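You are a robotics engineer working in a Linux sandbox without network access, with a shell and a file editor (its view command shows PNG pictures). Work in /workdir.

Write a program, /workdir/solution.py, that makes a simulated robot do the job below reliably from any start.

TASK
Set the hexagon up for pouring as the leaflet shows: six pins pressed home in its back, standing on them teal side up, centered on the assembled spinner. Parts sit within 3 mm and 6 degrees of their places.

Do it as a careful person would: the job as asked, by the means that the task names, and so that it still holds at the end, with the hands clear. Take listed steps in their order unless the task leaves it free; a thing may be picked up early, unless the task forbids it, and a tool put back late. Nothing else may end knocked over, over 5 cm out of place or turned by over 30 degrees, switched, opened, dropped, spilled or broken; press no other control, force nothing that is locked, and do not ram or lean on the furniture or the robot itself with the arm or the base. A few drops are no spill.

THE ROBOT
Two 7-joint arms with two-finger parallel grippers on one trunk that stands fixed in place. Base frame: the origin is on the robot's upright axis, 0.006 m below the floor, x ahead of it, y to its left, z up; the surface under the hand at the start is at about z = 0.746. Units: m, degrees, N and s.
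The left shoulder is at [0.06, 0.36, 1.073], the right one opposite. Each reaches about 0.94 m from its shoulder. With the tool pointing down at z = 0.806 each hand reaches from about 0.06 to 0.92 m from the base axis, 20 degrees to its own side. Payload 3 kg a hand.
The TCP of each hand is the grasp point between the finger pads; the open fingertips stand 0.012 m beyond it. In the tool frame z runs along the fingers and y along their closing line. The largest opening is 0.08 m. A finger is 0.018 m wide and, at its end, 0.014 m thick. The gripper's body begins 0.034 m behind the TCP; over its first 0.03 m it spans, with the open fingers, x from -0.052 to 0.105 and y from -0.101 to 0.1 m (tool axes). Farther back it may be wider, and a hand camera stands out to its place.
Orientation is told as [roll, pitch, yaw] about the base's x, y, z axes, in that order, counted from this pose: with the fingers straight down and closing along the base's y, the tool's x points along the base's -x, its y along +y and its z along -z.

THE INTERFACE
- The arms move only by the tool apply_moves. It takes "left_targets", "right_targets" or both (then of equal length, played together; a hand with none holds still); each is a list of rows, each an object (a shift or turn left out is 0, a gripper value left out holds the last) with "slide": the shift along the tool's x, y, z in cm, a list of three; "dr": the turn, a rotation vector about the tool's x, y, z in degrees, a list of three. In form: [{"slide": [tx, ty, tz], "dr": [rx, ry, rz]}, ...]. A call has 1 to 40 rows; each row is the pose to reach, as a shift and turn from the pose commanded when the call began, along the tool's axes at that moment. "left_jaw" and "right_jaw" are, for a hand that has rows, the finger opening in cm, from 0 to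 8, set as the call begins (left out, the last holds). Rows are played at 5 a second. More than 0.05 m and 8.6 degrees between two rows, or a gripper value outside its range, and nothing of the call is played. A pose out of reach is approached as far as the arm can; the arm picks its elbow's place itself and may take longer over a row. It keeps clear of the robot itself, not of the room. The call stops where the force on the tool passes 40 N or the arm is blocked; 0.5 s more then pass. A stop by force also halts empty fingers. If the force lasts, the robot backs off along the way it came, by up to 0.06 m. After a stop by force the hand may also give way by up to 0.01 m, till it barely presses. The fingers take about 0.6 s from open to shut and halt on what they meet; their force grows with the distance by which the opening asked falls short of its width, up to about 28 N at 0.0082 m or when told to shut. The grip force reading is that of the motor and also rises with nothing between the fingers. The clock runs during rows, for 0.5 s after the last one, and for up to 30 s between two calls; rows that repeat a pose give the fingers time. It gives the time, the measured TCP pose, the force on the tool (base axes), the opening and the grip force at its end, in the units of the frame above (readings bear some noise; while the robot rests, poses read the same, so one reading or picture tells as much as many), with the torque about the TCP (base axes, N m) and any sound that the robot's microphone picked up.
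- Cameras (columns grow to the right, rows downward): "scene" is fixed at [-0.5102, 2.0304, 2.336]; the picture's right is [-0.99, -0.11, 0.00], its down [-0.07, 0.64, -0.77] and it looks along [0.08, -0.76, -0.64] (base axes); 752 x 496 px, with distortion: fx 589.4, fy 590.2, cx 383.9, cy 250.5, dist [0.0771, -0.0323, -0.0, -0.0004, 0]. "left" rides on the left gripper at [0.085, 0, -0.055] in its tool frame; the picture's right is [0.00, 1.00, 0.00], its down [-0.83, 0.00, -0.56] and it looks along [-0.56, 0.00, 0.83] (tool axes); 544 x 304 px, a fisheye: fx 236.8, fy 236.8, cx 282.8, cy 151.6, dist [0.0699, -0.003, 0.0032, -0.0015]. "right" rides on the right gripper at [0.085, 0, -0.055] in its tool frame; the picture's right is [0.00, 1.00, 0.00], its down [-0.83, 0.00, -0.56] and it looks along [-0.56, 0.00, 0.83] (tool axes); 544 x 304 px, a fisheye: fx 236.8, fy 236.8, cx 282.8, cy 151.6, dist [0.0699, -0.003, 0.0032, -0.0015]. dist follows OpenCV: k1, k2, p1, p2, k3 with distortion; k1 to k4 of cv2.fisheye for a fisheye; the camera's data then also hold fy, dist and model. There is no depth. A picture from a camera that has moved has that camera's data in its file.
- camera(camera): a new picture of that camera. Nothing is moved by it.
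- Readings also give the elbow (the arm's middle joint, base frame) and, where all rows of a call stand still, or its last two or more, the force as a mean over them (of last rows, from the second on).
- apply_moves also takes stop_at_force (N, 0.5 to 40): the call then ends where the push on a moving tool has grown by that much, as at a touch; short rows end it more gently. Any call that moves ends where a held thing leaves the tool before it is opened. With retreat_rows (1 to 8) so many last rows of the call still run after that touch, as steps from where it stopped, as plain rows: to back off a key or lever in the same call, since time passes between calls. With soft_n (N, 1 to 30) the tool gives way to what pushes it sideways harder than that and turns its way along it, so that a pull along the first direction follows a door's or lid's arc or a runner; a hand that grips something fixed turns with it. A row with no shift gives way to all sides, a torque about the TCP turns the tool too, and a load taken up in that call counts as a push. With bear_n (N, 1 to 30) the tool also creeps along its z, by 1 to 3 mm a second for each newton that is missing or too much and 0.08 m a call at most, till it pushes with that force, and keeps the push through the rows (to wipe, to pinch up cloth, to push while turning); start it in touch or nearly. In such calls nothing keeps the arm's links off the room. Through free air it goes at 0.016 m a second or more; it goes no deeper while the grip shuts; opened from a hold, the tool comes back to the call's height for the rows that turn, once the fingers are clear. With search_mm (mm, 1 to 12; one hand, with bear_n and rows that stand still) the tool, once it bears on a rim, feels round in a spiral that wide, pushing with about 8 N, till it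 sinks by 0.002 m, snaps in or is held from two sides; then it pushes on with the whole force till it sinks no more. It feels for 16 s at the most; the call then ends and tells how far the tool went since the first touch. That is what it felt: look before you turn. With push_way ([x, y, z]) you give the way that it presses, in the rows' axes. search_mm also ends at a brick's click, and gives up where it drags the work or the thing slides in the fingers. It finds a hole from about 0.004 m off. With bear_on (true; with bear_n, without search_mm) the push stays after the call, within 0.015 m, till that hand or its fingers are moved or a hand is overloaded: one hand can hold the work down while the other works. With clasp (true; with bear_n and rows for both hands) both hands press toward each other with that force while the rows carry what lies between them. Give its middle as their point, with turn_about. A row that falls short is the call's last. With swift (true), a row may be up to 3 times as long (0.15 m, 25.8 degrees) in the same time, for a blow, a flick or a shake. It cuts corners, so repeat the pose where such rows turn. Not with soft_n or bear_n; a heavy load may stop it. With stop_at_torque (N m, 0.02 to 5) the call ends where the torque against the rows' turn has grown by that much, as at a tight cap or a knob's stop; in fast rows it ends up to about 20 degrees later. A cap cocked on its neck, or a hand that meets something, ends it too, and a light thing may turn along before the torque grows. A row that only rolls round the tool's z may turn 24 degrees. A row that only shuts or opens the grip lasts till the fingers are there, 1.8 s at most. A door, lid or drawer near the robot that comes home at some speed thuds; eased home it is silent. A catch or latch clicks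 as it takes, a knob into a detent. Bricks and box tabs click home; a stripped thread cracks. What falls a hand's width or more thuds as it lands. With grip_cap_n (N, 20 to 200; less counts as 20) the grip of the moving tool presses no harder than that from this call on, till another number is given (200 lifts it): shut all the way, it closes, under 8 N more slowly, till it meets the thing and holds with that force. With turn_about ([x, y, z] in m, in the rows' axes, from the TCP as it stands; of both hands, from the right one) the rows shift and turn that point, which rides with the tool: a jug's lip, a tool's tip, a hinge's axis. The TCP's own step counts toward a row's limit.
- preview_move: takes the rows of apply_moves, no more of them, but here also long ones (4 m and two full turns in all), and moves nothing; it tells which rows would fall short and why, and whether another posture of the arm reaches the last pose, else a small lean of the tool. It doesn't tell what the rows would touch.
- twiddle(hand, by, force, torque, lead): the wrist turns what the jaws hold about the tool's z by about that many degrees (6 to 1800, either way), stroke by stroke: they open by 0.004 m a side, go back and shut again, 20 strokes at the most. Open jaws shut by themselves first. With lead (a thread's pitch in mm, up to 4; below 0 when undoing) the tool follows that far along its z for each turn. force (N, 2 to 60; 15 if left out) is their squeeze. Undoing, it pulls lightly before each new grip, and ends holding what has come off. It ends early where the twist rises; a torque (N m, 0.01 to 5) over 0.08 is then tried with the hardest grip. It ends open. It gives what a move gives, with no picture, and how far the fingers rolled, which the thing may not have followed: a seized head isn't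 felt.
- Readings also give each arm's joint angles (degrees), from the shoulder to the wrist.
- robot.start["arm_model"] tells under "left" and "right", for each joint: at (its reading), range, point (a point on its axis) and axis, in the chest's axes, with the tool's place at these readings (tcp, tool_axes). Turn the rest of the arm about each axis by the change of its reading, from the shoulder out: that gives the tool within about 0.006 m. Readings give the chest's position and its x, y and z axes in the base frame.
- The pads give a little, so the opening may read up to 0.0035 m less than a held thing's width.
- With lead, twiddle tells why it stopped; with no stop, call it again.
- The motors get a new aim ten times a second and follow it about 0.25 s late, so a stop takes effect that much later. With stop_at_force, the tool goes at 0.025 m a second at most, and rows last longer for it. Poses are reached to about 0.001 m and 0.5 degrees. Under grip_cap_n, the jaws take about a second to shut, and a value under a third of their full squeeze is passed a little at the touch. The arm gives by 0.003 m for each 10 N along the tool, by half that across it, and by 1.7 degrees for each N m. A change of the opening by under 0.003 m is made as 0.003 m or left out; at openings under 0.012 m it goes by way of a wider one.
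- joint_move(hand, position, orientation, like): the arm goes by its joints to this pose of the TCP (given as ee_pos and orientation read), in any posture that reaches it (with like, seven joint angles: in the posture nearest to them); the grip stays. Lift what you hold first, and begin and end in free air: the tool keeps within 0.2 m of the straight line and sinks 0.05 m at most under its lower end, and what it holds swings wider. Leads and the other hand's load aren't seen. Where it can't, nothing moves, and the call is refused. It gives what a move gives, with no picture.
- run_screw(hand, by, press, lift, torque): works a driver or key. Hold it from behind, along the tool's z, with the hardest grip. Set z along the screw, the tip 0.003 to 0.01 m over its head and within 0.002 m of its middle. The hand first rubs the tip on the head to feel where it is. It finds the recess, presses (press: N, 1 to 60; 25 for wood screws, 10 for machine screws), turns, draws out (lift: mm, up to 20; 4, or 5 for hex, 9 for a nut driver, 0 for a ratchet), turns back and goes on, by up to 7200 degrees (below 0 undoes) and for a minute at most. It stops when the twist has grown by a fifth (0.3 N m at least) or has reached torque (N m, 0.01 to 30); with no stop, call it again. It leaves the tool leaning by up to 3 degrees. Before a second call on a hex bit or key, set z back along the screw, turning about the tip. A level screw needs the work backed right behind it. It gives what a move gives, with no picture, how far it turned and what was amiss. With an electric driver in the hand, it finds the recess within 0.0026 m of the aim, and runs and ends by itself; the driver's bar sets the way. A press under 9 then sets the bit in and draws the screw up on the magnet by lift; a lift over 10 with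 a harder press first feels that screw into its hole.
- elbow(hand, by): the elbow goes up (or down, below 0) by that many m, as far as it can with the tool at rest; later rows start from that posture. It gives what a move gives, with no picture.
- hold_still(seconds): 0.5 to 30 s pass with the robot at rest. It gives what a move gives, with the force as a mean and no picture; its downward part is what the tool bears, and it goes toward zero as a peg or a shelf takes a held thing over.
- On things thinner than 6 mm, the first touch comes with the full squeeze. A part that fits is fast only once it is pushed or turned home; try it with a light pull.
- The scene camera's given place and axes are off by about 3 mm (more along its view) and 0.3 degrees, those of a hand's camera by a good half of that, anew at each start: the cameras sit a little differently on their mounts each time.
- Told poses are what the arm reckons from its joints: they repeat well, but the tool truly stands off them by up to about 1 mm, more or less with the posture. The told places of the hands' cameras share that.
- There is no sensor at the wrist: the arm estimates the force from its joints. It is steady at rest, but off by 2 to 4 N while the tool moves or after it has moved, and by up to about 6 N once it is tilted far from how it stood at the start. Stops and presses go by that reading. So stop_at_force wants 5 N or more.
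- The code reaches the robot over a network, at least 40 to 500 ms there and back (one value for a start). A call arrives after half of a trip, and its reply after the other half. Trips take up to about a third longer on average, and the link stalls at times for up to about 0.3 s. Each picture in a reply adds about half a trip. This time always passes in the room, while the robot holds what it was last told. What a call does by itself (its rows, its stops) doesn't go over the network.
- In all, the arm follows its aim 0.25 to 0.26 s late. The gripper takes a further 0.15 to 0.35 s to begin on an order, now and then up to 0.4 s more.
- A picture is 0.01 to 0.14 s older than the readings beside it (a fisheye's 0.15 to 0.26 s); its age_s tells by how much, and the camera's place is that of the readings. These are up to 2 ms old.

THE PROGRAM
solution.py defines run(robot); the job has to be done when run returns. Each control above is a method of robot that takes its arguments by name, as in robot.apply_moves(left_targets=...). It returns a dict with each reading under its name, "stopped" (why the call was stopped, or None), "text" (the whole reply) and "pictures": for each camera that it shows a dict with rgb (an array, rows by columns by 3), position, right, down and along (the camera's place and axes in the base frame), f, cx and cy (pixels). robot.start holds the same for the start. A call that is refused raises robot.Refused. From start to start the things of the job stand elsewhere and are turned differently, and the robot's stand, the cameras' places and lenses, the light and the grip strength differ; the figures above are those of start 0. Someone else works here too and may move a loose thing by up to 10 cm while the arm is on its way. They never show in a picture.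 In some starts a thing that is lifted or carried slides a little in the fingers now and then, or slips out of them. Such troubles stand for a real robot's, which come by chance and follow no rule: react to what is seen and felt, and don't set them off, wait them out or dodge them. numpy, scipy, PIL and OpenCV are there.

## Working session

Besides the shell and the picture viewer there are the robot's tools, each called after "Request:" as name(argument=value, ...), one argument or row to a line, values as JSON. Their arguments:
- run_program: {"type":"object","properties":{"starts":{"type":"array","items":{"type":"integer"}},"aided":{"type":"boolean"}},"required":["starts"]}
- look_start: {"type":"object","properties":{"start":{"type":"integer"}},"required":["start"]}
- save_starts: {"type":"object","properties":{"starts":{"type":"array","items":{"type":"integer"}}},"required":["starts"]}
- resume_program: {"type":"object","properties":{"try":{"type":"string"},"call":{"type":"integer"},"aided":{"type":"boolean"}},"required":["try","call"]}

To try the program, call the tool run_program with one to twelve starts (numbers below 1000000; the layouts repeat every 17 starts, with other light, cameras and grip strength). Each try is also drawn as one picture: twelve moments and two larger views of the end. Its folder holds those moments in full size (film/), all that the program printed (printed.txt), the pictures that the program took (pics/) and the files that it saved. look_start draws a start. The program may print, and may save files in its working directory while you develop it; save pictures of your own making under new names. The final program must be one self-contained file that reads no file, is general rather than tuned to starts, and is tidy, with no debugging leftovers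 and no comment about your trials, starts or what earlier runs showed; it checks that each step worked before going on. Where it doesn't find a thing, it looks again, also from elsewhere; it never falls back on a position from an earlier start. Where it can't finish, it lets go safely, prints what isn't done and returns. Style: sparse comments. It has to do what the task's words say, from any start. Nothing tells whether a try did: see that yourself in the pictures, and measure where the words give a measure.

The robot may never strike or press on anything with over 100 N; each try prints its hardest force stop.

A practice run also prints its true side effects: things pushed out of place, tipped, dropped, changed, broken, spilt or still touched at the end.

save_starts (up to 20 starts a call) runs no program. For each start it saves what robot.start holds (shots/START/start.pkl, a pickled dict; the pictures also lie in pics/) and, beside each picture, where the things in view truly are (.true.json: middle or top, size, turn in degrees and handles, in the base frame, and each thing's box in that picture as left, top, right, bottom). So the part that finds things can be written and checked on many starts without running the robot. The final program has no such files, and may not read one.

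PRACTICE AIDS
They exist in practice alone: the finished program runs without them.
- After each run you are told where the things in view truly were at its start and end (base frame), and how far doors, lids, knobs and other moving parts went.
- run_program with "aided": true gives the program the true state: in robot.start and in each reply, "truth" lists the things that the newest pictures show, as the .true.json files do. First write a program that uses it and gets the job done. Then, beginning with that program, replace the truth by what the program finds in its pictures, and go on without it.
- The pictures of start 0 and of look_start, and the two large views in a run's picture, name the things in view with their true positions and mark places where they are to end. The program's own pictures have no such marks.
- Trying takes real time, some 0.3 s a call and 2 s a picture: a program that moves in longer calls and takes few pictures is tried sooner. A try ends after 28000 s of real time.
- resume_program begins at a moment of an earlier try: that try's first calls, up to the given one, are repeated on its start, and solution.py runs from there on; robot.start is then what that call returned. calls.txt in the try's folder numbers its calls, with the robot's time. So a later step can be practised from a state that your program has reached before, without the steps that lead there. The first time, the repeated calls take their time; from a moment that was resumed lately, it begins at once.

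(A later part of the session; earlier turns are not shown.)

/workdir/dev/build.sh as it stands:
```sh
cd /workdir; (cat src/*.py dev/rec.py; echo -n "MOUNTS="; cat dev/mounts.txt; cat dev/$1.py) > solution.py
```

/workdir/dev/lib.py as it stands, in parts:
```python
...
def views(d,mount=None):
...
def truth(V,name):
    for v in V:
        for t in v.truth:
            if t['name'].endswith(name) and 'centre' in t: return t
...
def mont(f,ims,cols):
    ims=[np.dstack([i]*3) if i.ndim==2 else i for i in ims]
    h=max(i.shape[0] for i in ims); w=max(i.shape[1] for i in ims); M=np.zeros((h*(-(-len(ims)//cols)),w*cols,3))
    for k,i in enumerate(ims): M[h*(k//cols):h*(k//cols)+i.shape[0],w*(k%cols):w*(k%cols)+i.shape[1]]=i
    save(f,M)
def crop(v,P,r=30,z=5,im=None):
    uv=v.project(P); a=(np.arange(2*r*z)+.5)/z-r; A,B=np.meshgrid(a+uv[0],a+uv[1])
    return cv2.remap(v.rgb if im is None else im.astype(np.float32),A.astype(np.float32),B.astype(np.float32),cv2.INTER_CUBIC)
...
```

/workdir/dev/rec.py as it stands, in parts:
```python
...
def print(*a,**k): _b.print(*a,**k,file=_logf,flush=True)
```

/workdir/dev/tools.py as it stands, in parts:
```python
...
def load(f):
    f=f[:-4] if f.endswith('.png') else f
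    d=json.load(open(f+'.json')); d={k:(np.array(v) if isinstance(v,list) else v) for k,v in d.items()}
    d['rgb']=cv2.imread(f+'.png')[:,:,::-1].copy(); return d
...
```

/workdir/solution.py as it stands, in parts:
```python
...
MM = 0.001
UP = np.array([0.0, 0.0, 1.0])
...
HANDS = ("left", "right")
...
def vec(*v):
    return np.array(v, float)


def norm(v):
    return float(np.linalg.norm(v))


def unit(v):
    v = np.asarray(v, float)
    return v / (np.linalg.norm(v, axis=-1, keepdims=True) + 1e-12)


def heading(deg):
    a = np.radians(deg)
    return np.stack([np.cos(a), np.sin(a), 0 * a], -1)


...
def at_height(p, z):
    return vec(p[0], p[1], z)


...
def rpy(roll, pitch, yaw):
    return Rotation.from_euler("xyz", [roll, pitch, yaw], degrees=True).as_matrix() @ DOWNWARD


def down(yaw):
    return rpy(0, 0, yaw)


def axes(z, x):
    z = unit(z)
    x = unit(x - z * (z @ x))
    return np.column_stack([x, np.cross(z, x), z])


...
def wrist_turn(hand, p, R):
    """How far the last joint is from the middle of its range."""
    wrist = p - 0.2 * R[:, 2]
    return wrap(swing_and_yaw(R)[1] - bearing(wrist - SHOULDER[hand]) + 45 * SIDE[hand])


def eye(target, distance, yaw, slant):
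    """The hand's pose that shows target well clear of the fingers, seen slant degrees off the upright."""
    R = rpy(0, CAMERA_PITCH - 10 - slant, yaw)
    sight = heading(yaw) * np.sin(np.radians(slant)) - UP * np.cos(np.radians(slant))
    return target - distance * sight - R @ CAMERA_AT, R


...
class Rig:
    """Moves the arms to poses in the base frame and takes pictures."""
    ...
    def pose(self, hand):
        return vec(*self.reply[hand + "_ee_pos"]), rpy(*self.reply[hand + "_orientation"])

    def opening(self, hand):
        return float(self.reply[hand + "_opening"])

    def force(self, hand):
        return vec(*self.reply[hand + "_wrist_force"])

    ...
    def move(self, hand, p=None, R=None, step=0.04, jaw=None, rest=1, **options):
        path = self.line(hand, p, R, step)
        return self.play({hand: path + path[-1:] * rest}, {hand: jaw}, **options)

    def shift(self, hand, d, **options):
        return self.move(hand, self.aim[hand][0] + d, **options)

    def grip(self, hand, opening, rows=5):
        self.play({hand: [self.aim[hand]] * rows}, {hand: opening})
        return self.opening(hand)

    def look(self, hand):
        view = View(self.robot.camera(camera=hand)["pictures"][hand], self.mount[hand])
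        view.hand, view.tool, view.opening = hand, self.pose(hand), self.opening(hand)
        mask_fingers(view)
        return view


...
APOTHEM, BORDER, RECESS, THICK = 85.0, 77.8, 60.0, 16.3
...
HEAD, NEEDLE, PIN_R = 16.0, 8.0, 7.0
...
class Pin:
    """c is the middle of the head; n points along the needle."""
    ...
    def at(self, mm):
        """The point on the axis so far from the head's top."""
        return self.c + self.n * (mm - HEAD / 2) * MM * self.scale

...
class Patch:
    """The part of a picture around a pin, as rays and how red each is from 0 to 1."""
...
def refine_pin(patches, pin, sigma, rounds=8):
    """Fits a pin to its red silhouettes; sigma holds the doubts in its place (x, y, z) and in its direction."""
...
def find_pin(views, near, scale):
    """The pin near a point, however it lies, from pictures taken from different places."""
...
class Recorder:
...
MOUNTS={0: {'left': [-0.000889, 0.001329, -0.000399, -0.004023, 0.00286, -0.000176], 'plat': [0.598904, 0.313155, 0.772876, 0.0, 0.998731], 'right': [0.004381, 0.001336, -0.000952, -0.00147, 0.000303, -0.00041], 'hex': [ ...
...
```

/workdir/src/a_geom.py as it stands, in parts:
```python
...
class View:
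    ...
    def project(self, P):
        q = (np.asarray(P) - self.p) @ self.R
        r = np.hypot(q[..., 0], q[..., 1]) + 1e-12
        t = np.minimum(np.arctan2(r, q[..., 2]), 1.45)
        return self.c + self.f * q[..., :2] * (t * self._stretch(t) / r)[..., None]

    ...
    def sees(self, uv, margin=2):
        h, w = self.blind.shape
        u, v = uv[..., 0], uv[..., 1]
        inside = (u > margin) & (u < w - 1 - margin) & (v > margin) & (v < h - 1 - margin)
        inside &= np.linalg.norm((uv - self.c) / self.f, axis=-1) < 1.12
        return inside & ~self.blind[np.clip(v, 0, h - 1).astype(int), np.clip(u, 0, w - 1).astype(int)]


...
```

Request:
run_program(
  starts=[26,33],
  aided=true,
)

```text
start 26: the program crashed; ended at 129 s after 64 calls; force stops 0; side effects: spin pin1 is still touched; picture: runs/012_start26/film.png
truly, at the start (base frame, m): spinner foot middle [0.734, 0.123, 0.773], turned 175.0 degrees; small turntable disc middle [0.558, 0.147, 0.774], turned -21.0 degrees; round drip platter middle [0.741, 0.32, 0.774], turned -96.0 degrees; small hexagon panel middle [0.717, -0.234, 0.762], turned 15.0 degrees; jumbo pin middle [0.568, 0.017, 0.76], turned -26.0 degrees; jumbo pin middle [0.69, -0.044, 0.76], turned -30.0 degrees; jumbo pin middle [0.482, -0.16, 0.758], turned -169.0 degrees; jumbo pin middle [0.553, -0.232, 0.76], turned -179.0 degrees; jumbo pin middle [0.496, -0.249, 0.76], turned -119.0 degrees; jumbo pin middle [0.562, -0.275, 0.76], turned -165.0 degrees; spinner kit board middle [0.674, 0.039, 0.76], turned -96.0 degrees
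truly, at the end (base frame, m): spinner foot middle [0.734, 0.123, 0.773], turned 175.0 degrees; small turntable disc middle [0.558, 0.147, 0.774], turned -21.0 degrees; round drip platter middle [0.741, 0.32, 0.774], turned -96.0 degrees; small hexagon panel middle [0.716, -0.235, 0.762], turned 14.0 degrees; jumbo pin middle [0.796, -0.215, 0.778], turned -77.0 degrees; jumbo pin middle [0.5, -0.044, 0.935], turned 57.0 degrees; jumbo pin middle [0.482, -0.16, 0.758], turned -169.0 degrees; jumbo pin middle [0.553, -0.231, 0.76], turned 101.0 degrees; jumbo pin middle [0.497, -0.25, 0.76], turned -39.0 degrees; jumbo pin middle [0.561, -0.274, 0.76], turned 114.0 degrees; spinner kit board middle [0.674, 0.038, 0.76], turned -96.0 degrees
Traceback (most recent call last):
  File "solution.py", line 653, in run
    for it in range(2): pin=refine_pin([Patch(v,pin.c) for v in V],pin,[3*MM]*3+[0.3]*2)
                            ~~~~~~~~~~^^^^^^^^^^^^^^^^^^^^^^^^^^^^^^^^^^^^^^^^^^^^^^^^^^
  File "solution.py", line 537, in refine_pin
    r = errors(y)
  File "solution.py", line 532, in errors
    return np.concatenate([p.errors(*varied(y)) for p in patches])
                           ~~~~~~~~^^^^^^^^^^^^
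  File "solution.py", line 519, in errors
    return pin.silhouette(self.origin, self.rays, self.soft, bloat) - self.share
                                                                      ^^^^^^^^^^
AttributeError: 'Patch' object has no attribute 'share'

start 33: the program crashed; ended at 34 s after 20 calls; force stops 0; side effects: spin pin1 is still touched; picture: runs/012_start33/film.png
truly, at the start (base frame, m): spinner foot middle [0.37, 0.121, 0.767], turned 108.0 degrees; small turntable disc middle [0.345, 0.302, 0.768], turned -74.0 degrees; round drip platter middle [0.437, 0.484, 0.768], turned -74.0 degrees; small hexagon panel middle [0.667, -0.035, 0.755], turned 18.0 degrees; jumbo pin middle [0.324, 0.199, 0.754], turned 104.0 degrees; jumbo pin middle [0.495, 0.099, 0.754], turned -97.0 degrees; jumbo pin middle [0.399, -0.072, 0.754], turned -156.0 degrees; jumbo pin middle [0.482, -0.083, 0.754], turned -132.0 degrees; jumbo pin middle [0.454, -0.145, 0.762], turned 106.0 degrees; jumbo pin middle [0.551, -0.189, 0.754], turned -45.0 degrees; spinner kit board middle [0.483, 0.188, 0.754], turned -74.0 degrees; spinner leaflet middle [0.843, 0.297, 0.872], turned -72.0 degrees
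truly, at the end (base frame, m): spinner foot middle [0.37, 0.121, 0.767], turned 108.0 degrees; small turntable disc middle [0.345, 0.302, 0.768], turned -74.0 degrees; round drip platter middle [0.437, 0.484, 0.768], turned -74.0 degrees; small hexagon panel middle [0.667, -0.035, 0.755], turned 18.0 degrees; jumbo pin middle [0.324, 0.199, 0.754], turned 104.0 degrees; jumbo pin middle [0.499, -0.046, 0.936], turned 118.0 degrees; jumbo pin middle [0.399, -0.072, 0.754], turned -156.0 degrees; jumbo pin middle [0.482, -0.083, 0.754], turned -132.0 degrees; jumbo pin middle [0.454, -0.145, 0.762], turned 106.0 degrees; jumbo pin middle [0.551, -0.189, 0.754], turned -45.0 degrees; spinner kit board middle [0.483, 0.188, 0.754], turned -74.0 degrees
Traceback (most recent call last):
  File "solution.py", line 653, in run
    for it in range(2): pin=refine_pin([Patch(v,pin.c) for v in V],pin,[3*MM]*3+[0.3]*2)
                            ~~~~~~~~~~^^^^^^^^^^^^^^^^^^^^^^^^^^^^^^^^^^^^^^^^^^^^^^^^^^
  File "solution.py", line 537, in refine_pin
    r = errors(y)
  File "solution.py", line 532, in errors
    return np.concatenate([p.errors(*varied(y)) for p in patches])
                           ~~~~~~~~^^^^^^^^^^^^
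  File "solution.py", line 519, in errors
    return pin.silhouette(self.origin, self.rays, self.soft, bloat) - self.share
                                                                      ^^^^^^^^^^
AttributeError: 'Patch' object has no attribute 'share'
```

```bash
cd /workdir && cat runs/012_start*/log.txt | sed -E 's/ q \[[^]]*\]//; s/ \[-?[0-9.]+, -?[0-9.]+, -?[0-9.]+\] e / e /' | cut -c1-170 | head -190
```

```text
   TRUTH foot [0.734, 0.123, 0.773] 175.0 0 [0.754, 0.793]
=== pin 0 20 (0, 0)
pin [0.57180302 0.01513207 0.75929578] [-0.89054795  0.45425309  0.02405163] 0.019823666397774258
   TRUTH pin [0.568, 0.017, 0.76] -26.0 92 [0.753, 0.767]
9 down l [0.5626, 0.02, 0.7675] e [ 0.4 -0.1  0.1] 0.3 F [1.0, -0.8, -0.4] op 0.024 17.7 
    truth mid in left [-6.2 -0.2  7.5] tilt 92 [0.568, 0.017, 0.76] [0.753, 0.767]
11 grip l [0.5626, 0.02, 0.7675] e [ 0.4 -0.1  0.1] 0.2 F [1.0, -0.9, -0.3] op 0.0115 20.8 
    truth mid in left [-7.1  0.2  7.5] tilt 92 [0.569, 0.017, 0.76] [0.753, 0.767]
13 lift l [0.5615, 0.0206, 0.8678] e [-0.7  0.5  0.4] 0.2 F [1.0, -0.4, -2.1] op 0.0115 23.6 
14 show l [0.4999, -0.0296, 0.9304] e [-0.1  0.4  0.4] 0.1 F [0.7, -0.3, 2.9] op 0.0115 28.1 
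    truth mid in left [-7.1  0.1  7.6] tilt 47 [0.5, -0.04, 0.93] [0.918, 0.943]
    seen by right, in left c [-18.7  -0.4  14.2] n [ 0.972  0.152 -0.179] miss 0.07
    truth mid in left [-7.1 -0.   7.7] tilt 47 [0.5, -0.04, 0.93] [0.918, 0.943]
23 at r [0.4981, -0.0606, 0.939] e [ 0.1  0.4 -0.3] 0.2 F [1.7, -0.7, 0.3] op 0.024 45.5 
    before c [-0.  -0.1  9.7] n [-0.003 -0.     1.   ] miss 0.07
    truth mid in right [-4.4  1.3 22.1] tilt 47 [0.5, -0.04, 0.93] [0.918, 0.943]
25 grip r [0.4985, -0.0607, 0.9392] e [ 0.5  0.3 -0.1] 0.2 F [4.3, -0.6, 0.6] op 0.0102 48.8 
25     l [0.4995, -0.0297, 0.9303] e [-0.5  0.3  0.3] 0.1 F [-1.4, -0.5, 2.2] op 0.0115 48.8 
    truth mid in right [-4.3  1.8 22.2] tilt 47 [0.5, -0.04, 0.93] [0.917, 0.943]
27 left open r [0.4981, -0.0607, 0.9392] e [ 0.1  0.3 -0.1] 0.2 F [2.4, -0.7, 0.2] op 0.0106 51.9 
    truth mid in right [-4.2  1.4 22. ] tilt 47 [0.5, -0.04, 0.93] [0.917, 0.943]
    mono c [ 1.1  1.2 13.2] n [-0.002 -0.01   1.   ] miss 0.471
33 over r [0.7957, -0.2155, 0.7997] e [1.6 1.  3.7] 0.4 F [4.2, 1.5, 6.9] op 0.0102 68.5 
    truth mid in right [-1.6  0.9 21.7] tilt 18 [0.797, -0.214, 0.778] [0.765, 0.791]
hole [ 0.79453676 -0.2155113   0.769543  ]
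35 in 29.2 r [0.7964, -0.2152, 0.7987] e [2.3 1.3 7.7] 0.6 F [4.8, 0.7, 12.1] op 0.0102 71.4 
36 in 28.1 r [0.7971, -0.2149, 0.7976] e [3.  1.6 9.6] 0.8 F [5.1, 1.9, 15.7] op 0.0102 73.2 
37 in 27.3 r [0.7983, -0.2147, 0.7968] e [ 4.2  1.8 11.8] 1.0 F [6.6, 1.7, 19.4] op 0.0102 75.0 
38 in 26.6 r [0.7985, -0.2145, 0.7961] e [ 4.4  2.  14.1] 1.2 F [5.4, 1.3, 23.0] op 0.0102 76.8 
39 in 26.3 r [0.7986, -0.2146, 0.7958] e [ 4.5  1.9 16.8] 1.3 F [2.8, 0.7, 27.8] op 0.0102 78.6 
    truth mid in right [ 0.8  0.8 19.8] tilt 35 [0.798, -0.214, 0.776] [0.762, 0.789]
   TRUTH panel [0.715, -0.235, 0.762] 14.0 0 [0.754, 0.77]
   TRUTH pin [0.796, -0.215, 0.778] -77.0 16 [0.764, 0.791]
=== pin 1 26.5 (2, 0)
pin [ 0.69408432 -0.04434271  0.76142047] [-0.83490528  0.53250685  0.13917479] 0.01842953650621682
   TRUTH pin [0.691, -0.043, 0.76] 50.0 92 [0.752, 0.768]
53 down l [0.6802, -0.0352, 0.7676] e [0.4 0.3 0.4] 0.4 F [0.3, -0.2, 1.0] op 0.0237 106.6 
    truth mid in left [-13.3  -0.7   7.6] tilt 92 [0.691, -0.043, 0.76] [0.752, 0.768]
55 grip l [0.6802, -0.0353, 0.7676] e [0.4 0.2 0.4] 0.4 F [0.1, -0.2, 0.9] op 0.0 109.6 
    truth mid in left [-13.3  -0.6   7.6] tilt 92 [0.691, -0.043, 0.76] [0.752, 0.769]
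57 lift l [0.6795, -0.0353, 0.8677] e [-0.3  0.2  0.5] 0.4 F [-0.7, -0.5, -1.9] op 0.0 112.5 
58 show l [0.5003, -0.0293, 0.9304] e [0.3 0.7 0.4] 0.4 F [1.0, -1.3, 2.8] op 0.0003 116.9 
    truth mid in left [-13.7  -0.2   7.1] tilt 47 [0.5, -0.044, 0.935] [0.921, 0.949]
   TRUTH foot [0.37, 0.121, 0.767] 108.0 0 [0.747, 0.787]
=== pin 0 26.5 (0, 0)
pin [0.49929773 0.09826701 0.75307374] [-0.94233633  0.334547    0.00897434] 0.012541639384500008
   TRUTH pin [0.495, 0.099, 0.754] -97.0 92 [0.746, 0.762]
9 down l [0.482, 0.1045, 0.7601] e [-0.4 -0.  -0.1] 0.2 F [-0.6, 0.9, 0.2] op 0.0239 15.7 
    truth mid in left [-14.1  -0.9   6.1] tilt 92 [0.495, 0.099, 0.754] [0.746, 0.762]
11 grip l [0.482, 0.1046, 0.7602] e [-0.4  0.1  0. ] 0.1 F [-0.8, 1.0, 0.7] op 0.0003 18.1 
    truth mid in left [-14.1  -0.9   6.2] tilt 92 [0.495, 0.099, 0.754] [0.745, 0.763]
13 lift l [0.4818, 0.1051, 0.8608] e [-0.6  0.6  0.6] 0.1 F [-0.9, -0.2, -1.6] op 0.0003 20.1 
14 show l [0.4997, -0.0297, 0.9303] e [-0.3  0.3  0.3] 0.1 F [-0.5, 1.7, 0.7] op 0.0003 24.7 
    truth mid in left [-14.8  -0.7   6.8] tilt 47 [0.499, -0.045, 0.936] [0.921, 0.95]
```

```bash
cd /workdir && cat > dev/t10.py <<'EOF'
exec(open('/workdir/dev/lib.py').read())
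M=pickle.load(open('dev/mounts.pkl','rb'))
V=views('runs/012_start26',M['runs/010_start26']); ims=[]
for v in V:
    if v.n in (12,15,18,20,24,26,30,34,56,59,62,64): ims.append(v.rgb)
print([(v.n,v.hand) for v in V])
mont('m.png',ims,3)
EOF
python3 dev/t10.py
```

```text
[(3, 'left'), (5, 'left'), (10, 'left'), (12, 'left'), (15, 'left'), (18, 'right'), (20, 'right'), (24, 'right'), (26, 'right'), (30, 'right'), (34, 'right'), (40, 'right'), (43, 'right'), (47, 'left'), (49, 'left'), (54, 'left'), (56, 'left'), (59, 'left'), (62, 'right'), (64, 'right')]
```

View /workdir/m.png

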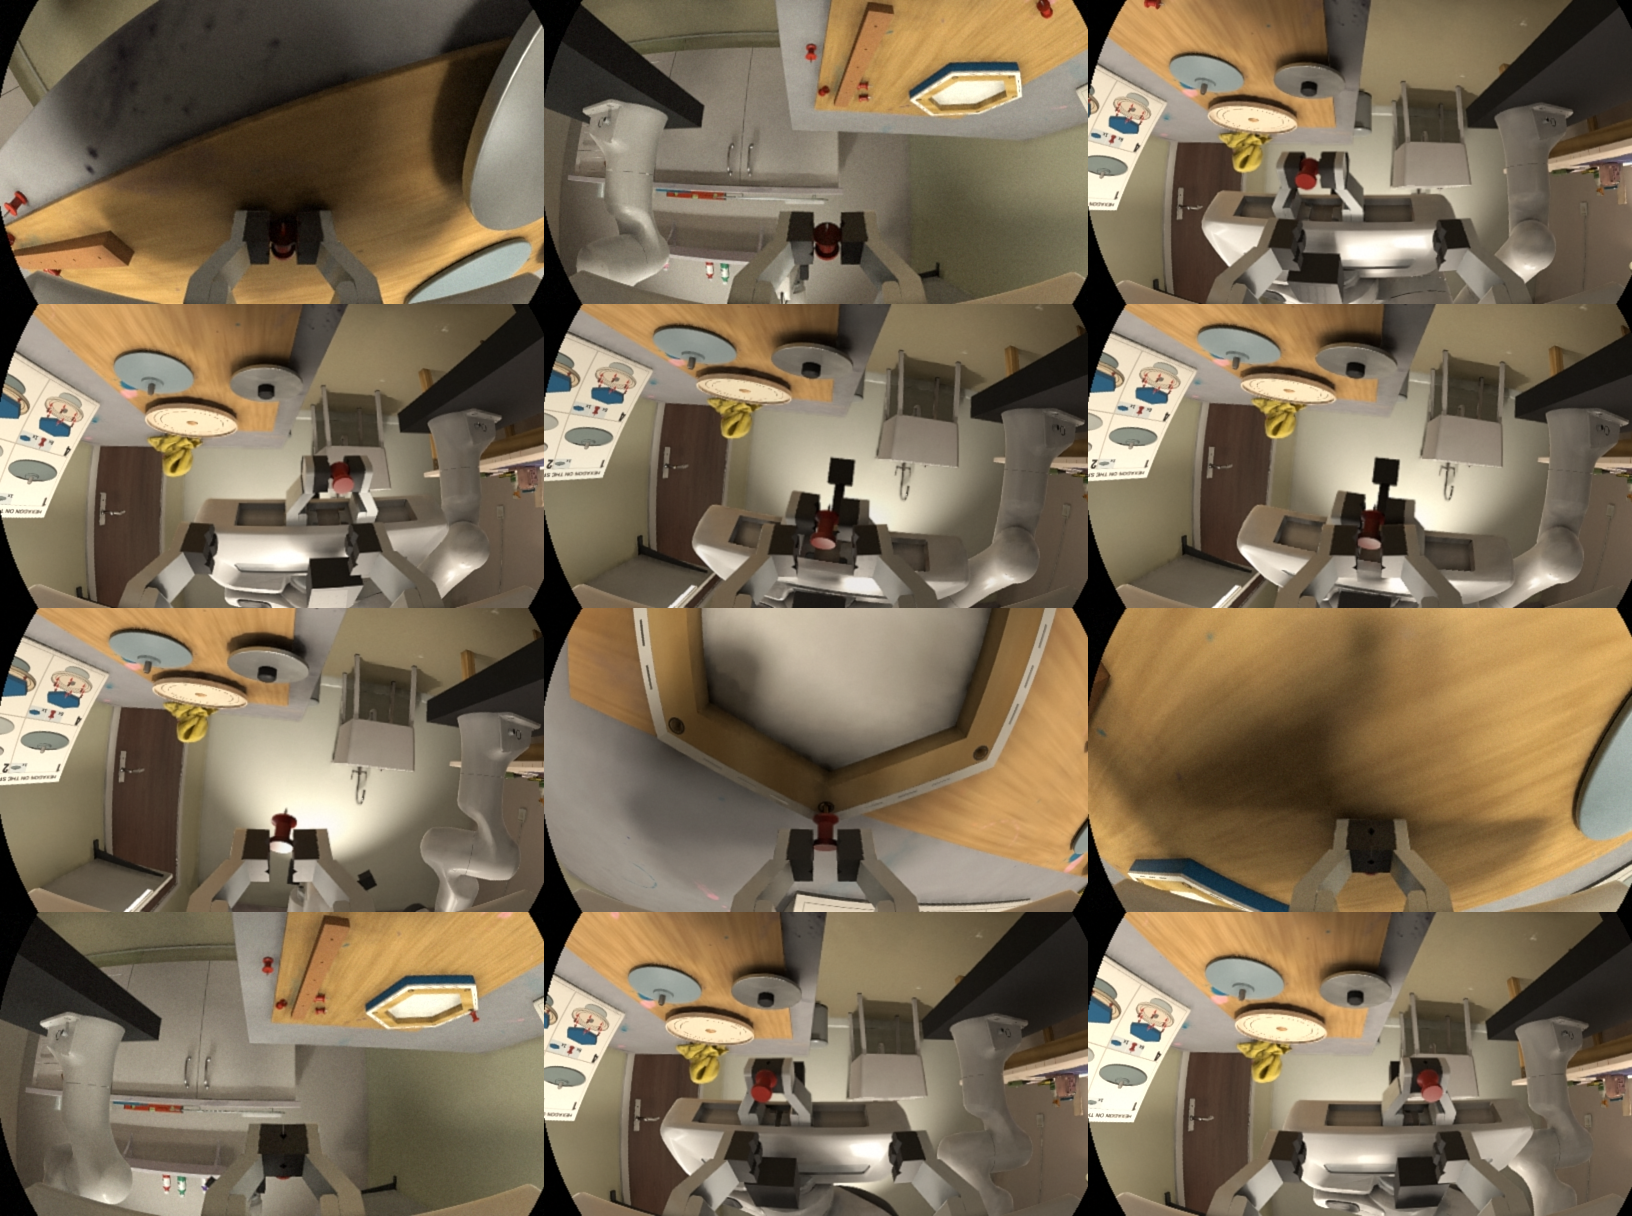

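```bash
cd /workdir && cat > dev/ex7.py <<'EOF'

PARK={'left':(vec(0.4,0.5,1.05),down(0)),'right':(vec(0.4,-0.55,1.05),down(0))}
def inhand(g,h,pin,tag):
    p,R=g.pose(h); print('   ',tag,'mid',np.round((pin.at(12)-p)@R*1000,1),'n',np.round(pin.n@R,3),'miss',round(pin.miss,3))
def tr(g,h,near):
    t=g.robot.tr('pin',near,False); p,R=g.pose(h)
    if t: print('    truth mid in',h,np.round((vec(*t['centre'])-p)@R*1000,1),'tilt',t['tilt'],t['foot_top_z'])
def settle(g,h,p,R,**k):
    g.move(h,p,R,**k); q,Q=g.pose(h)
    if norm(p-q)>0.0003: g.shift(h,p-q)
def brief(g,h,tag):
    print(tag,np.round((g.pose(h)[0]-g.aim[h][0])*1000,1),g.force(h),g.opening(h),'SNAP' if 'snap' in g.reply['text'] else '',g.reply['stopped'] or '')
def run(robot):
    try: go(robot)
    except Exception:
        import traceback; print(traceback.format_exc())
def go(robot):
    robot=Recorder(robot); g=Rig(robot); S=26 if robot.tr('foot')['centre'][0]>0.6 else 33; m=MOUNTS[S]; g.mount={h:vec(*m[h]) for h in HANDS}; X=vec(*m['hex']); k=X[4]; board=X[2]-THICK*MM*k
    g.move('right',*PARK['right'])
    jobs={26:[((0.568,0.017),16,(0,0)),((0.69,-0.044),16,(2,0)),((0.553,-0.232),16,(0,3.2))],33:[((0.495,0.099),13,(1.5,0)),((0.482,-0.083),13,(0,2.5)),((0.551,-0.189),16,(3.2,0))]}[S]
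    a0=26.5
    for i,(xy,depth,off) in enumerate(jobs):
        print('=== pin',i,depth,off)
        c=vec(*xy,board+0.007); V=[]
        for dy in (0.04,-0.04):
            p,R=eye(c,0.13,0,12); g.move('left',p+[0,dy,0],R,rest=2,jaw=0.05); V.append(g.look('left'))
        pin=find_pin(V,c,k)
        n=unit(at_height(pin.n,0)); R=axes(-UP,n); p=at_height(pin.at(16)+n*0.0105,board+0.0135)
        if abs(wrist_turn('left',p,R))>158: print('yaw'); continue
        g.move('left',p+[0,0,0.04],R,jaw=0.012)
        settle(g,'left',p+[0,0,0.018],R)
        g.shift('left',vec(0,0,-0.018),step=0.006,stop_at_force=8)
        if g.reply['stopped']: g.shift('left',vec(0,0,0.1)); continue
        g.grip('left',0)
        g.shift('left',vec(0,0,0.1))
        RA=rpy(0,-45,-90); pA=vec(0.5,-0.03,0.93); g.move('left',pA,RA)
        RB=rpy(0,-45,90); c=pA+RA@vec(-0.0105-8*MM*k,0,0.0065); V=[]
        g.move('right',c-RB[:,2]*0.12,RB,jaw=0.06)
        for d in (vec(0.0,0.035,-0.04),vec(0.0,-0.035,-0.04)):
            g.move('right',c+RB@d,RB,rest=2); V.append(g.look('right'))
        pin=Pin(c,RB[:,2],k)
        for it in range(2): pin=refine_pin([Patch(v,pin.c) for v in V],pin,[3*MM]*3+[0.1]*2)
        inhand(g,'left',pin,'seen by right, in left'); tr(g,'left',c)
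        pB=pin.at(depth)-RB[:,2]*0.012
        settle(g,'right',pB-RB[:,2]*0.022,RB,jaw=0.024)
        g.shift('right',RB[:,2]*0.022,step=0.006); brief(g,'right','at'); inhand(g,'right',pin,'before')
        g.grip('right',0); brief(g,'right','grip')
        g.grip('left',0.012); g.move('left',pA-RA[:,2]*0.08+RB[:,2]*0.02); g.move('left',vec(0.45,0.25,1.03),down(0))
        hole=X[:3]+83.4*MM*k*heading(X[3]+60*(i+2)); R=down(20); p=hole+UP*((HEAD+NEEDLE-depth)*k+12+2)*MM+R@vec(*off,0)*MM
        g.move('right',p+[0,0,0.06],R); v=g.look('right'); tr(g,'right',hole)
        q,Q=g.pose('right'); held=refine_pin([Patch(v,q+Q@vec(0,0,(20-depth)*MM))],Pin(q+Q@vec(0,0,(20-depth)*MM),Q[:,2],k),[1*MM]*3+[0.2]*2); inhand(g,'right',held,'mono')
        settle(g,'right',p+[0,0,0.002],R); g.look('right')
        for j in range(8):
            g.shift('right',vec(0,0,-0.0025 if j else -0.005),step=0.002); brief(g,'right','tip %.1f'%((g.pose('right')[0][2]-X[2])*1000-12-(24-depth)*k))
            if 'snap' in g.reply['text'] or g.force('right')[2]>26: break
        g.look('right'); tr(g,'right',hole); robot.tr('panel')
        g.grip('right',0.03); g.shift('right',vec(0,0,0.05)); g.look('right'); robot.tr('pin',hole); print('hole',hole)
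        g.move('right',vec(0.5,-0.4,1.0),down(0))
EOF
sh dev/build.sh ex7; python3 -m py_compile solution.py
```

```text
(no output)
```

Request:
run_program(
  starts=[26,33],
  aided=true,
)

```text
start 26: the program ran to its end; ended at 264 s after 121 calls; force stops 2, the hardest at 40 N; side effects: none; picture: runs/013_start26/film.png
truly, at the start (base frame, m): spinner foot middle [0.734, 0.123, 0.773], turned 175.0 degrees; small turntable disc middle [0.558, 0.147, 0.774], turned -21.0 degrees; round drip platter middle [0.741, 0.32, 0.774], turned -96.0 degrees; small hexagon panel middle [0.717, -0.234, 0.762], turned 15.0 degrees; jumbo pin middle [0.568, 0.017, 0.76], turned -26.0 degrees; jumbo pin middle [0.69, -0.044, 0.76], turned -30.0 degrees; jumbo pin middle [0.482, -0.16, 0.758], turned -169.0 degrees; jumbo pin middle [0.553, -0.232, 0.76], turned -179.0 degrees; jumbo pin middle [0.496, -0.249, 0.76], turned -119.0 degrees; jumbo pin middle [0.562, -0.275, 0.76], turned -165.0 degrees; spinner kit board middle [0.674, 0.039, 0.76], turned -96.0 degrees
truly, at the end (base frame, m): spinner foot middle [0.734, 0.123, 0.773], turned 175.0 degrees; small turntable disc middle [0.558, 0.147, 0.774], turned -21.0 degrees; round drip platter middle [0.741, 0.32, 0.774], turned -96.0 degrees; small hexagon panel middle [0.719, -0.234, 0.762], turned 15.0 degrees; jumbo pin middle [0.663, -0.178, 0.774], turned 42.0 degrees; jumbo pin middle [0.642, -0.255, 0.773], turned 28.0 degrees; jumbo pin middle [0.482, -0.16, 0.758], turned -169.0 degrees; jumbo pin middle [0.67, -0.314, 0.765], turned 168.0 degrees; jumbo pin middle [0.498, -0.25, 0.76], turned -39.0 degrees; jumbo pin middle [0.562, -0.274, 0.76], turned 114.0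 degrees; spinner kit board middle [0.674, 0.039, 0.76], turned -96.0 degrees

start 33: the program ran to its end; ended at 221 s after 119 calls; force stops 0; side effects: none; picture: runs/013_start33/film.png
truly, at the start (base frame, m): spinner foot middle [0.37, 0.121, 0.767], turned 108.0 degrees; small turntable disc middle [0.345, 0.302, 0.768], turned -74.0 degrees; round drip platter middle [0.437, 0.484, 0.768], turned -74.0 degrees; small hexagon panel middle [0.667, -0.035, 0.755], turned 18.0 degrees; jumbo pin middle [0.324, 0.199, 0.754], turned 104.0 degrees; jumbo pin middle [0.495, 0.099, 0.754], turned -97.0 degrees; jumbo pin middle [0.399, -0.072, 0.754], turned -156.0 degrees; jumbo pin middle [0.482, -0.083, 0.754], turned -132.0 degrees; jumbo pin middle [0.454, -0.145, 0.762], turned 106.0 degrees; jumbo pin middle [0.551, -0.189, 0.754], turned -45.0 degrees; spinner kit board middle [0.483, 0.188, 0.754], turned -74.0 degrees; spinner leaflet middle [0.843, 0.297, 0.872], turned -72.0 degrees
truly, at the end (base frame, m): spinner foot middle [0.37, 0.121, 0.767], turned 108.0 degrees; small turntable disc middle [0.345, 0.303, 0.768], turned -74.0 degrees; round drip platter middle [0.438, 0.484, 0.768], turned -74.0 degrees; small hexagon panel middle [0.668, -0.037, 0.755], turned 17.0 degrees; jumbo pin middle [0.607, 0.019, 0.768], turned 37.0 degrees; jumbo pin middle [0.399, -0.072, 0.754], turned -156.0 degrees; jumbo pin middle [0.589, -0.061, 0.768], turned 38.0 degrees; jumbo pin middle [0.454, -0.145, 0.762], turned 106.0 degrees; jumbo pin middle [0.649, -0.118, 0.768], turned 4.0 degrees; spinner kit board middle [0.483, 0.188, 0.754], turned -74.0 degrees; spinner leaflet middle [0.843, 0.297, 0.872], turned -72.0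 degrees
```

```bash
cd /workdir && cat runs/013_start*/log.txt | cut -c1-150 | head -190
```

```text
   TRUTH foot [0.734, 0.123, 0.773] 175.0 0 [0.754, 0.793]
=== pin 0 16 (0, 0)
    seen by right, in left mid [-14.3   0.5   7.7] n [ 0.999 -0.023 -0.023] miss 0.153
    truth mid in left [-15.2  -0.    8. ] tilt 47 [0.921, 0.949]
at [-0.1  0.2 -0. ] [-0.9 -2.9 -0.2] 0.024  
    before mid [ 0.2 -0.2  8. ] n [-0.023  0.026  0.999] miss 0.153
grip [-0.1  0.2  0.1] [-1.2 -3.1 -0.2] 0.0115  
    truth mid in right [0.6 1.6 7.4] tilt 2 [0.832, 0.856]
    mono mid [-0.6  0.2  8.8] n [-0.025 -0.042  0.999] miss 0.157
tip -0.9 [0.2 0.6 0. ] [1.4 0.7 0.5] 0.0115  
tip -1.7 [0.5 0.5 1.7] [0.3 0.4 2.8] 0.0115  
tip -2.8 [0.4 0.5 3.1] [-0.4  0.8  6.3] 0.0115  
tip -3.3 [0.6 0.5 5.1] [ 1.1 -0.1  9.5] 0.0115  
tip -4.2 [0.9 0.5 6.7] [-0.1  0.1 13. ] 0.0115  
tip -4.8 [0.9 0.4 8.6] [-1.2 -0.4 16.1] 0.0115  
tip -7.9 [1.4 0.8 8. ] [-0.7 -0.7 16.6] 0.0115  
tip -9.5 [1.2 0.8 8.9] [-1.8 -0.7 18.7] 0.0115 SNAP 
    truth mid in right [0.4 0.8 7.7] tilt 2 [0.761, 0.784]
   TRUTH panel [0.717, -0.234, 0.76] 14.0 0 [0.752, 0.768]
38 stopped: stopped in row 4 (right hand): the force on the tool passed its limit at 40 N (the readings are from after the stop); the commanded pose i
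39 stopped: stopped in row 1 (right hand): the force on the tool passed its limit at 40 N (the readings are from after the stop); the commanded pose i
   TRUTH pin [0.662, -0.177, 0.774] 41.0 1 [0.762, 0.786]
hole [ 0.661538   -0.17808383  0.769543  ]
=== pin 1 16 (2, 0)
    seen by right, in left mid [-12.9   0.2   7.4] n [ 1.    -0.024 -0.016] miss 0.175
    truth mid in left [-13.4  -0.1   7.3] tilt 47 [0.923, 0.948]
at [ 0.4 -0.6  0.8] [ 0.9 -3.5  0.1] 0.0243  
    before mid [-0.1  0.8  8.5] n [-0.016  0.022  1.   ] miss 0.175
grip [ 0.  -0.9  1. ] [-0.4 -2.7 -0.7] 0.0115  
    truth mid in right [-0.2  0.7  8.2] tilt 2 [0.832, 0.855]
    mono mid [ 0.  -0.7  8.9] n [-0.007 -0.006  1.   ] miss 0.011
tip -0.1 [ 0.1 -0.4  1.2] [ 1.7 -2.1  1.9] 0.0115  
tip -1.6 [0.1 0.2 2.2] [ 1.7 -1.   2.9] 0.0115  
tip -2.6 [0.3 0.3 3.7] [-0.7 -1.9  8.7] 0.0115  
tip -2.9 [0.4 0.3 5.9] [ 1.  -1.1 10.1] 0.0115  
tip -4.1 [0.5 0.4 7.2] [-0.6 -1.5 13.8] 0.0115  
tip -4.7 [1.  0.4 9.1] [-2.3 -1.2 17.9] 0.0115  
tip -7.9 [1.4 0.5 8.4] [-0.5 -0.2 16.5] 0.0115 SNAP 
    truth mid in right [-0.8  1.   8.3] tilt 5 [0.761, 0.785]
   TRUTH panel [0.718, -0.234, 0.762] 15.0 0 [0.754, 0.77]
   TRUTH pin [0.641, -0.255, 0.773] 28.0 4 [0.761, 0.785]
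hole [ 0.63992924 -0.2548707   0.769543  ]
=== pin 2 16 (0, 3.2)
    seen by right, in left mid [-13.2  -0.    8.3] n [ 0.999 -0.031 -0.014] miss 0.155
    truth mid in left [-14.2  -0.1   7.8] tilt 47 [0.921, 0.949]
at [-0.1 -0.7  0.9] [-0.6 -2.8 -0.2] 0.0237  
    before mid [-0.4  0.   8.5] n [-0.012  0.032  0.999] miss 0.155
grip [-0.3 -0.7  0.9] [-2.  -3.2 -0.9] 0.0115  
    truth mid in right [-0.4  0.5  6.7] tilt 2 [0.833, 0.857]
    mono mid [-0.1  0.1  8.1] n [ 0.006 -0.026  1.   ] miss 0.045
tip -1.1 [-0.3 -0.6  0. ] [ 0.7 -2.2 -0.6] 0.0115  
tip -1.2 [ 0.1 -0.6  2.4] [-0.1 -2.2  3.2] 0.0115  
tip -0.9 [ 0.8 -0.5  5.2] [-0.7 -2.4  7.1] 0.0115  
tip -1.3 [ 1.8 -0.3  7.3] [-0.8 -2.5 12.8] 0.0115  
tip -1.4 [ 2.1 -0.2  9.7] [-0.6 -2.6 16.7] 0.0115  
tip -1.5 [ 2.5  0.2 12.1] [-3.1 -3.2 23.1] 0.0115  
tip -1.6 [ 2.8  0.4 14.5] [-2.2 -3.  26.3] 0.0115  
    truth mid in right [-0.1  0.2  6.6] tilt 2 [0.769, 0.793]
   TRUTH panel [0.719, -0.234, 0.762] 15.0 0 [0.753, 0.77]
   TRUTH pin [0.67, -0.314, 0.765] 168.0 180 [0.754, 0.777]
hole [ 0.69562424 -0.31197787  0.769543  ]
   TRUTH foot [0.37, 0.121, 0.767] 108.0 0 [0.747, 0.787]
=== pin 0 13 (1.5, 0)
    seen by right, in left mid [-14.6  -0.9   7.7] n [0.999 0.001 0.039] miss 0.2
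    truth mid in left [-15.3  -0.8   7.3] tilt 47 [0.921, 0.95]
at [ 0.1 -0.1  0.2] [ 0.5 -0.6 -0.1] 0.0239  
    before mid [ 0.4 -0.  11.9] n [ 0.044 -0.002  0.999] miss 0.2
grip [ 0.  -0.2  0.2] [ 0.6 -0.6 -0.1] 0.0109  
    truth mid in right [-0.4 -0.  11.8] tilt 2 [0.824, 0.848]
    mono mid [ 0.2  0.2 12.8] n [ 0.029 -0.043  0.999] miss 0.234
tip -0.5 [0.  0.3 0.5] [0.3 0.3 2.4] 0.0109  
tip -1.4 [-0.1  0.7  2.1] [-0.9 -0.4  5.6] 0.0109  
tip -1.8 [0.1 0.8 4.2] [-1.5 -0.8  8.3] 0.0109  
tip -3.2 [0.3 0.6 5.3] [-2.3 -1.5 11.8] 0.0109  
tip -3.9 [0.4 0.9 7.1] [-1.2 -0.8 15.4] 0.0109  
tip -6.7 [0.7 1.  6.8] [-0.5 -0.6 13.6] 0.0109 SNAP 
    truth mid in right [-0.3 -0.2 11.3] tilt 5 [0.755, 0.781]
   TRUTH panel [0.668, -0.035, 0.755] 17.0 0 [0.747, 0.764]
   TRUTH pin [0.606, 0.021, 0.768] 37.0 5 [0.755, 0.781]
hole [0.60626421 0.02055762 0.763081  ]
=== pin 1 13 (0, 2.5)
    seen by right, in left mid [-12.4  -1.5   7.8] n [ 1.    -0.015  0.008] miss 0.18
    truth mid in left [-13.2  -1.4   6.8] tilt 47 [0.92, 0.949]
at [-0.2  0.3  0.1] [0.1 0.6 0.9] 0.0239  
    before mid [ 0.1 -0.6 11. ] n [0.003 0.011 1.   ] miss 0.18
grip [-0.1  0.2  0.2] [0.6 0.6 1. ] 0.0112  
    truth mid in right [-1.2  0.2 10.6] tilt 2 [0.825, 0.849]
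    mono mid [-0.7 -0.5 10.7] n [-0.057  0.01   0.998] miss 0.036
tip -0.6 [-0.6  0.1 -0. ] [-0.1  0.1 -1. ] 0.0112  
tip -1.5 [ 0.1 -0.4  1.6] [-1.4 -0.4  3. ] 0.0109  
tip -2.2 [ 0.1 -0.4  3.4] [-1.7 -1.   5.4] 0.0109  
tip -3.2 [0.3 0.3 4.9] [-2.8 -2.1 10.7] 0.0109  
tip -4.0 [0.9 0.3 6.6] [-2.8 -2.3 14. ] 0.0109  
tip -4.4 [1.  0.5 8.7] [-2.  -1.5 16.7] 0.0109  
tip -7.8 [1.1 0.6 7.8] [-1.5 -0.9 15.7] 0.0109 SNAP 
    truth mid in right [-0.2  0.1 11.2] tilt 1 [0.755, 0.78]
   TRUTH panel [0.668, -0.033, 0.755] 17.0 0 [0.747, 0.764]
   TRUTH pin [0.589, -0.057, 0.768] 38.0 1 [0.756, 0.78]
hole [ 0.58818113 -0.06028681  0.763081  ]
=== pin 2 16 (3.2, 0)
    seen by right, in left mid [-11.9  -1.4   7.2] n [ 1.    -0.017  0.01 ] miss 0.212
    truth mid in left [-12.6  -1.4   7. ] tilt 47 [0.92, 0.949]
at [-0.2 -0.5  0.2] [ 0.1  0.9 -0.6] 0.0239  
    before mid [-0.3 -0.3  8.5] n [0.016 0.016 1.   ] miss 0.212
grip [ 0.2 -0.3  0.2] [-0.5  0.7 -0.5] 0.012  
    truth mid in right [ 0.3 -0.3  7.6] tilt 2 [0.826, 0.85]
    mono mid [ 0.  -0.3  8.2] n [ 0.009 -0.02   1.   ] miss 0.148
tip -0.1 [0.2 0.5 0.6] [0.9 0.5 0.6] 0.012  
tip -0.1 [0.5 0.7 3.1] [ 0.2 -0.2  5.7] 0.012  
tip -0.2 [0.4 0.7 5.5] [0.5 0.1 9.5] 0.012  
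tip -0.5 [0.8 1.4 7.7] [-0.4 -0.5 15.5] 0.012  
tip -4.4 [1.1 1.7 6.3] [2.5 0.8 9.8] 0.012  
tip -4.9 [1.1 1.7 8.3] [ 0.3 -0.7 16. ] 0.012  
tip -7.4 [1.5 1.8 8.3] [ 1.1  0.6 14.3] 0.012  
tip -10.0 [1.2 1.2 8.2] [-1.5 -0.5 16.8] 0.012 SNAP 
    truth mid in right [-0.6 -0.4  7. ] tilt 5 [0.753, 0.778]
   TRUTH panel [0.667, -0.035, 0.754] 17.0 0 [0.746, 0.762]
   TRUTH pin [0.649, -0.118, 0.768] 4.0 3 [0.755, 0.78]
hole [ 0.64915292 -0.11636943  0.763081  ]
```

```bash
cd /workdir && cat > dev/t11.py <<'EOF'
exec(open('/workdir/dev/lib.py').read())
M=pickle.load(open('dev/mounts.pkl','rb'))
ims=[]
for d,dm in (('runs/013_start26','runs/010_start26'),('runs/013_start33','runs/010_start33'),('runs/010_start32',)*2,('runs/010_start20',)*2):
    V=views(d,M[dm]); X=M[dm]['hex']; k=X[4]; board=X[2]-THICK*MM*k
    for name in ('foot','disc'):
        t=truth(V,name); c=vec(*t['centre'])
        W=sorted([v for v in V if v.sees(v.project(c),35)],key=lambda v:norm(v.p-c))[:2]
        for v in W:
            r=int(0.075/norm(v.p-c)*237); im=crop(v,c,r,3); ims.append(cv2.resize(im,(400,400)))
mont('m.png',ims,4)
EOF
python3 dev/t11.py
```

```text
(no output)
```

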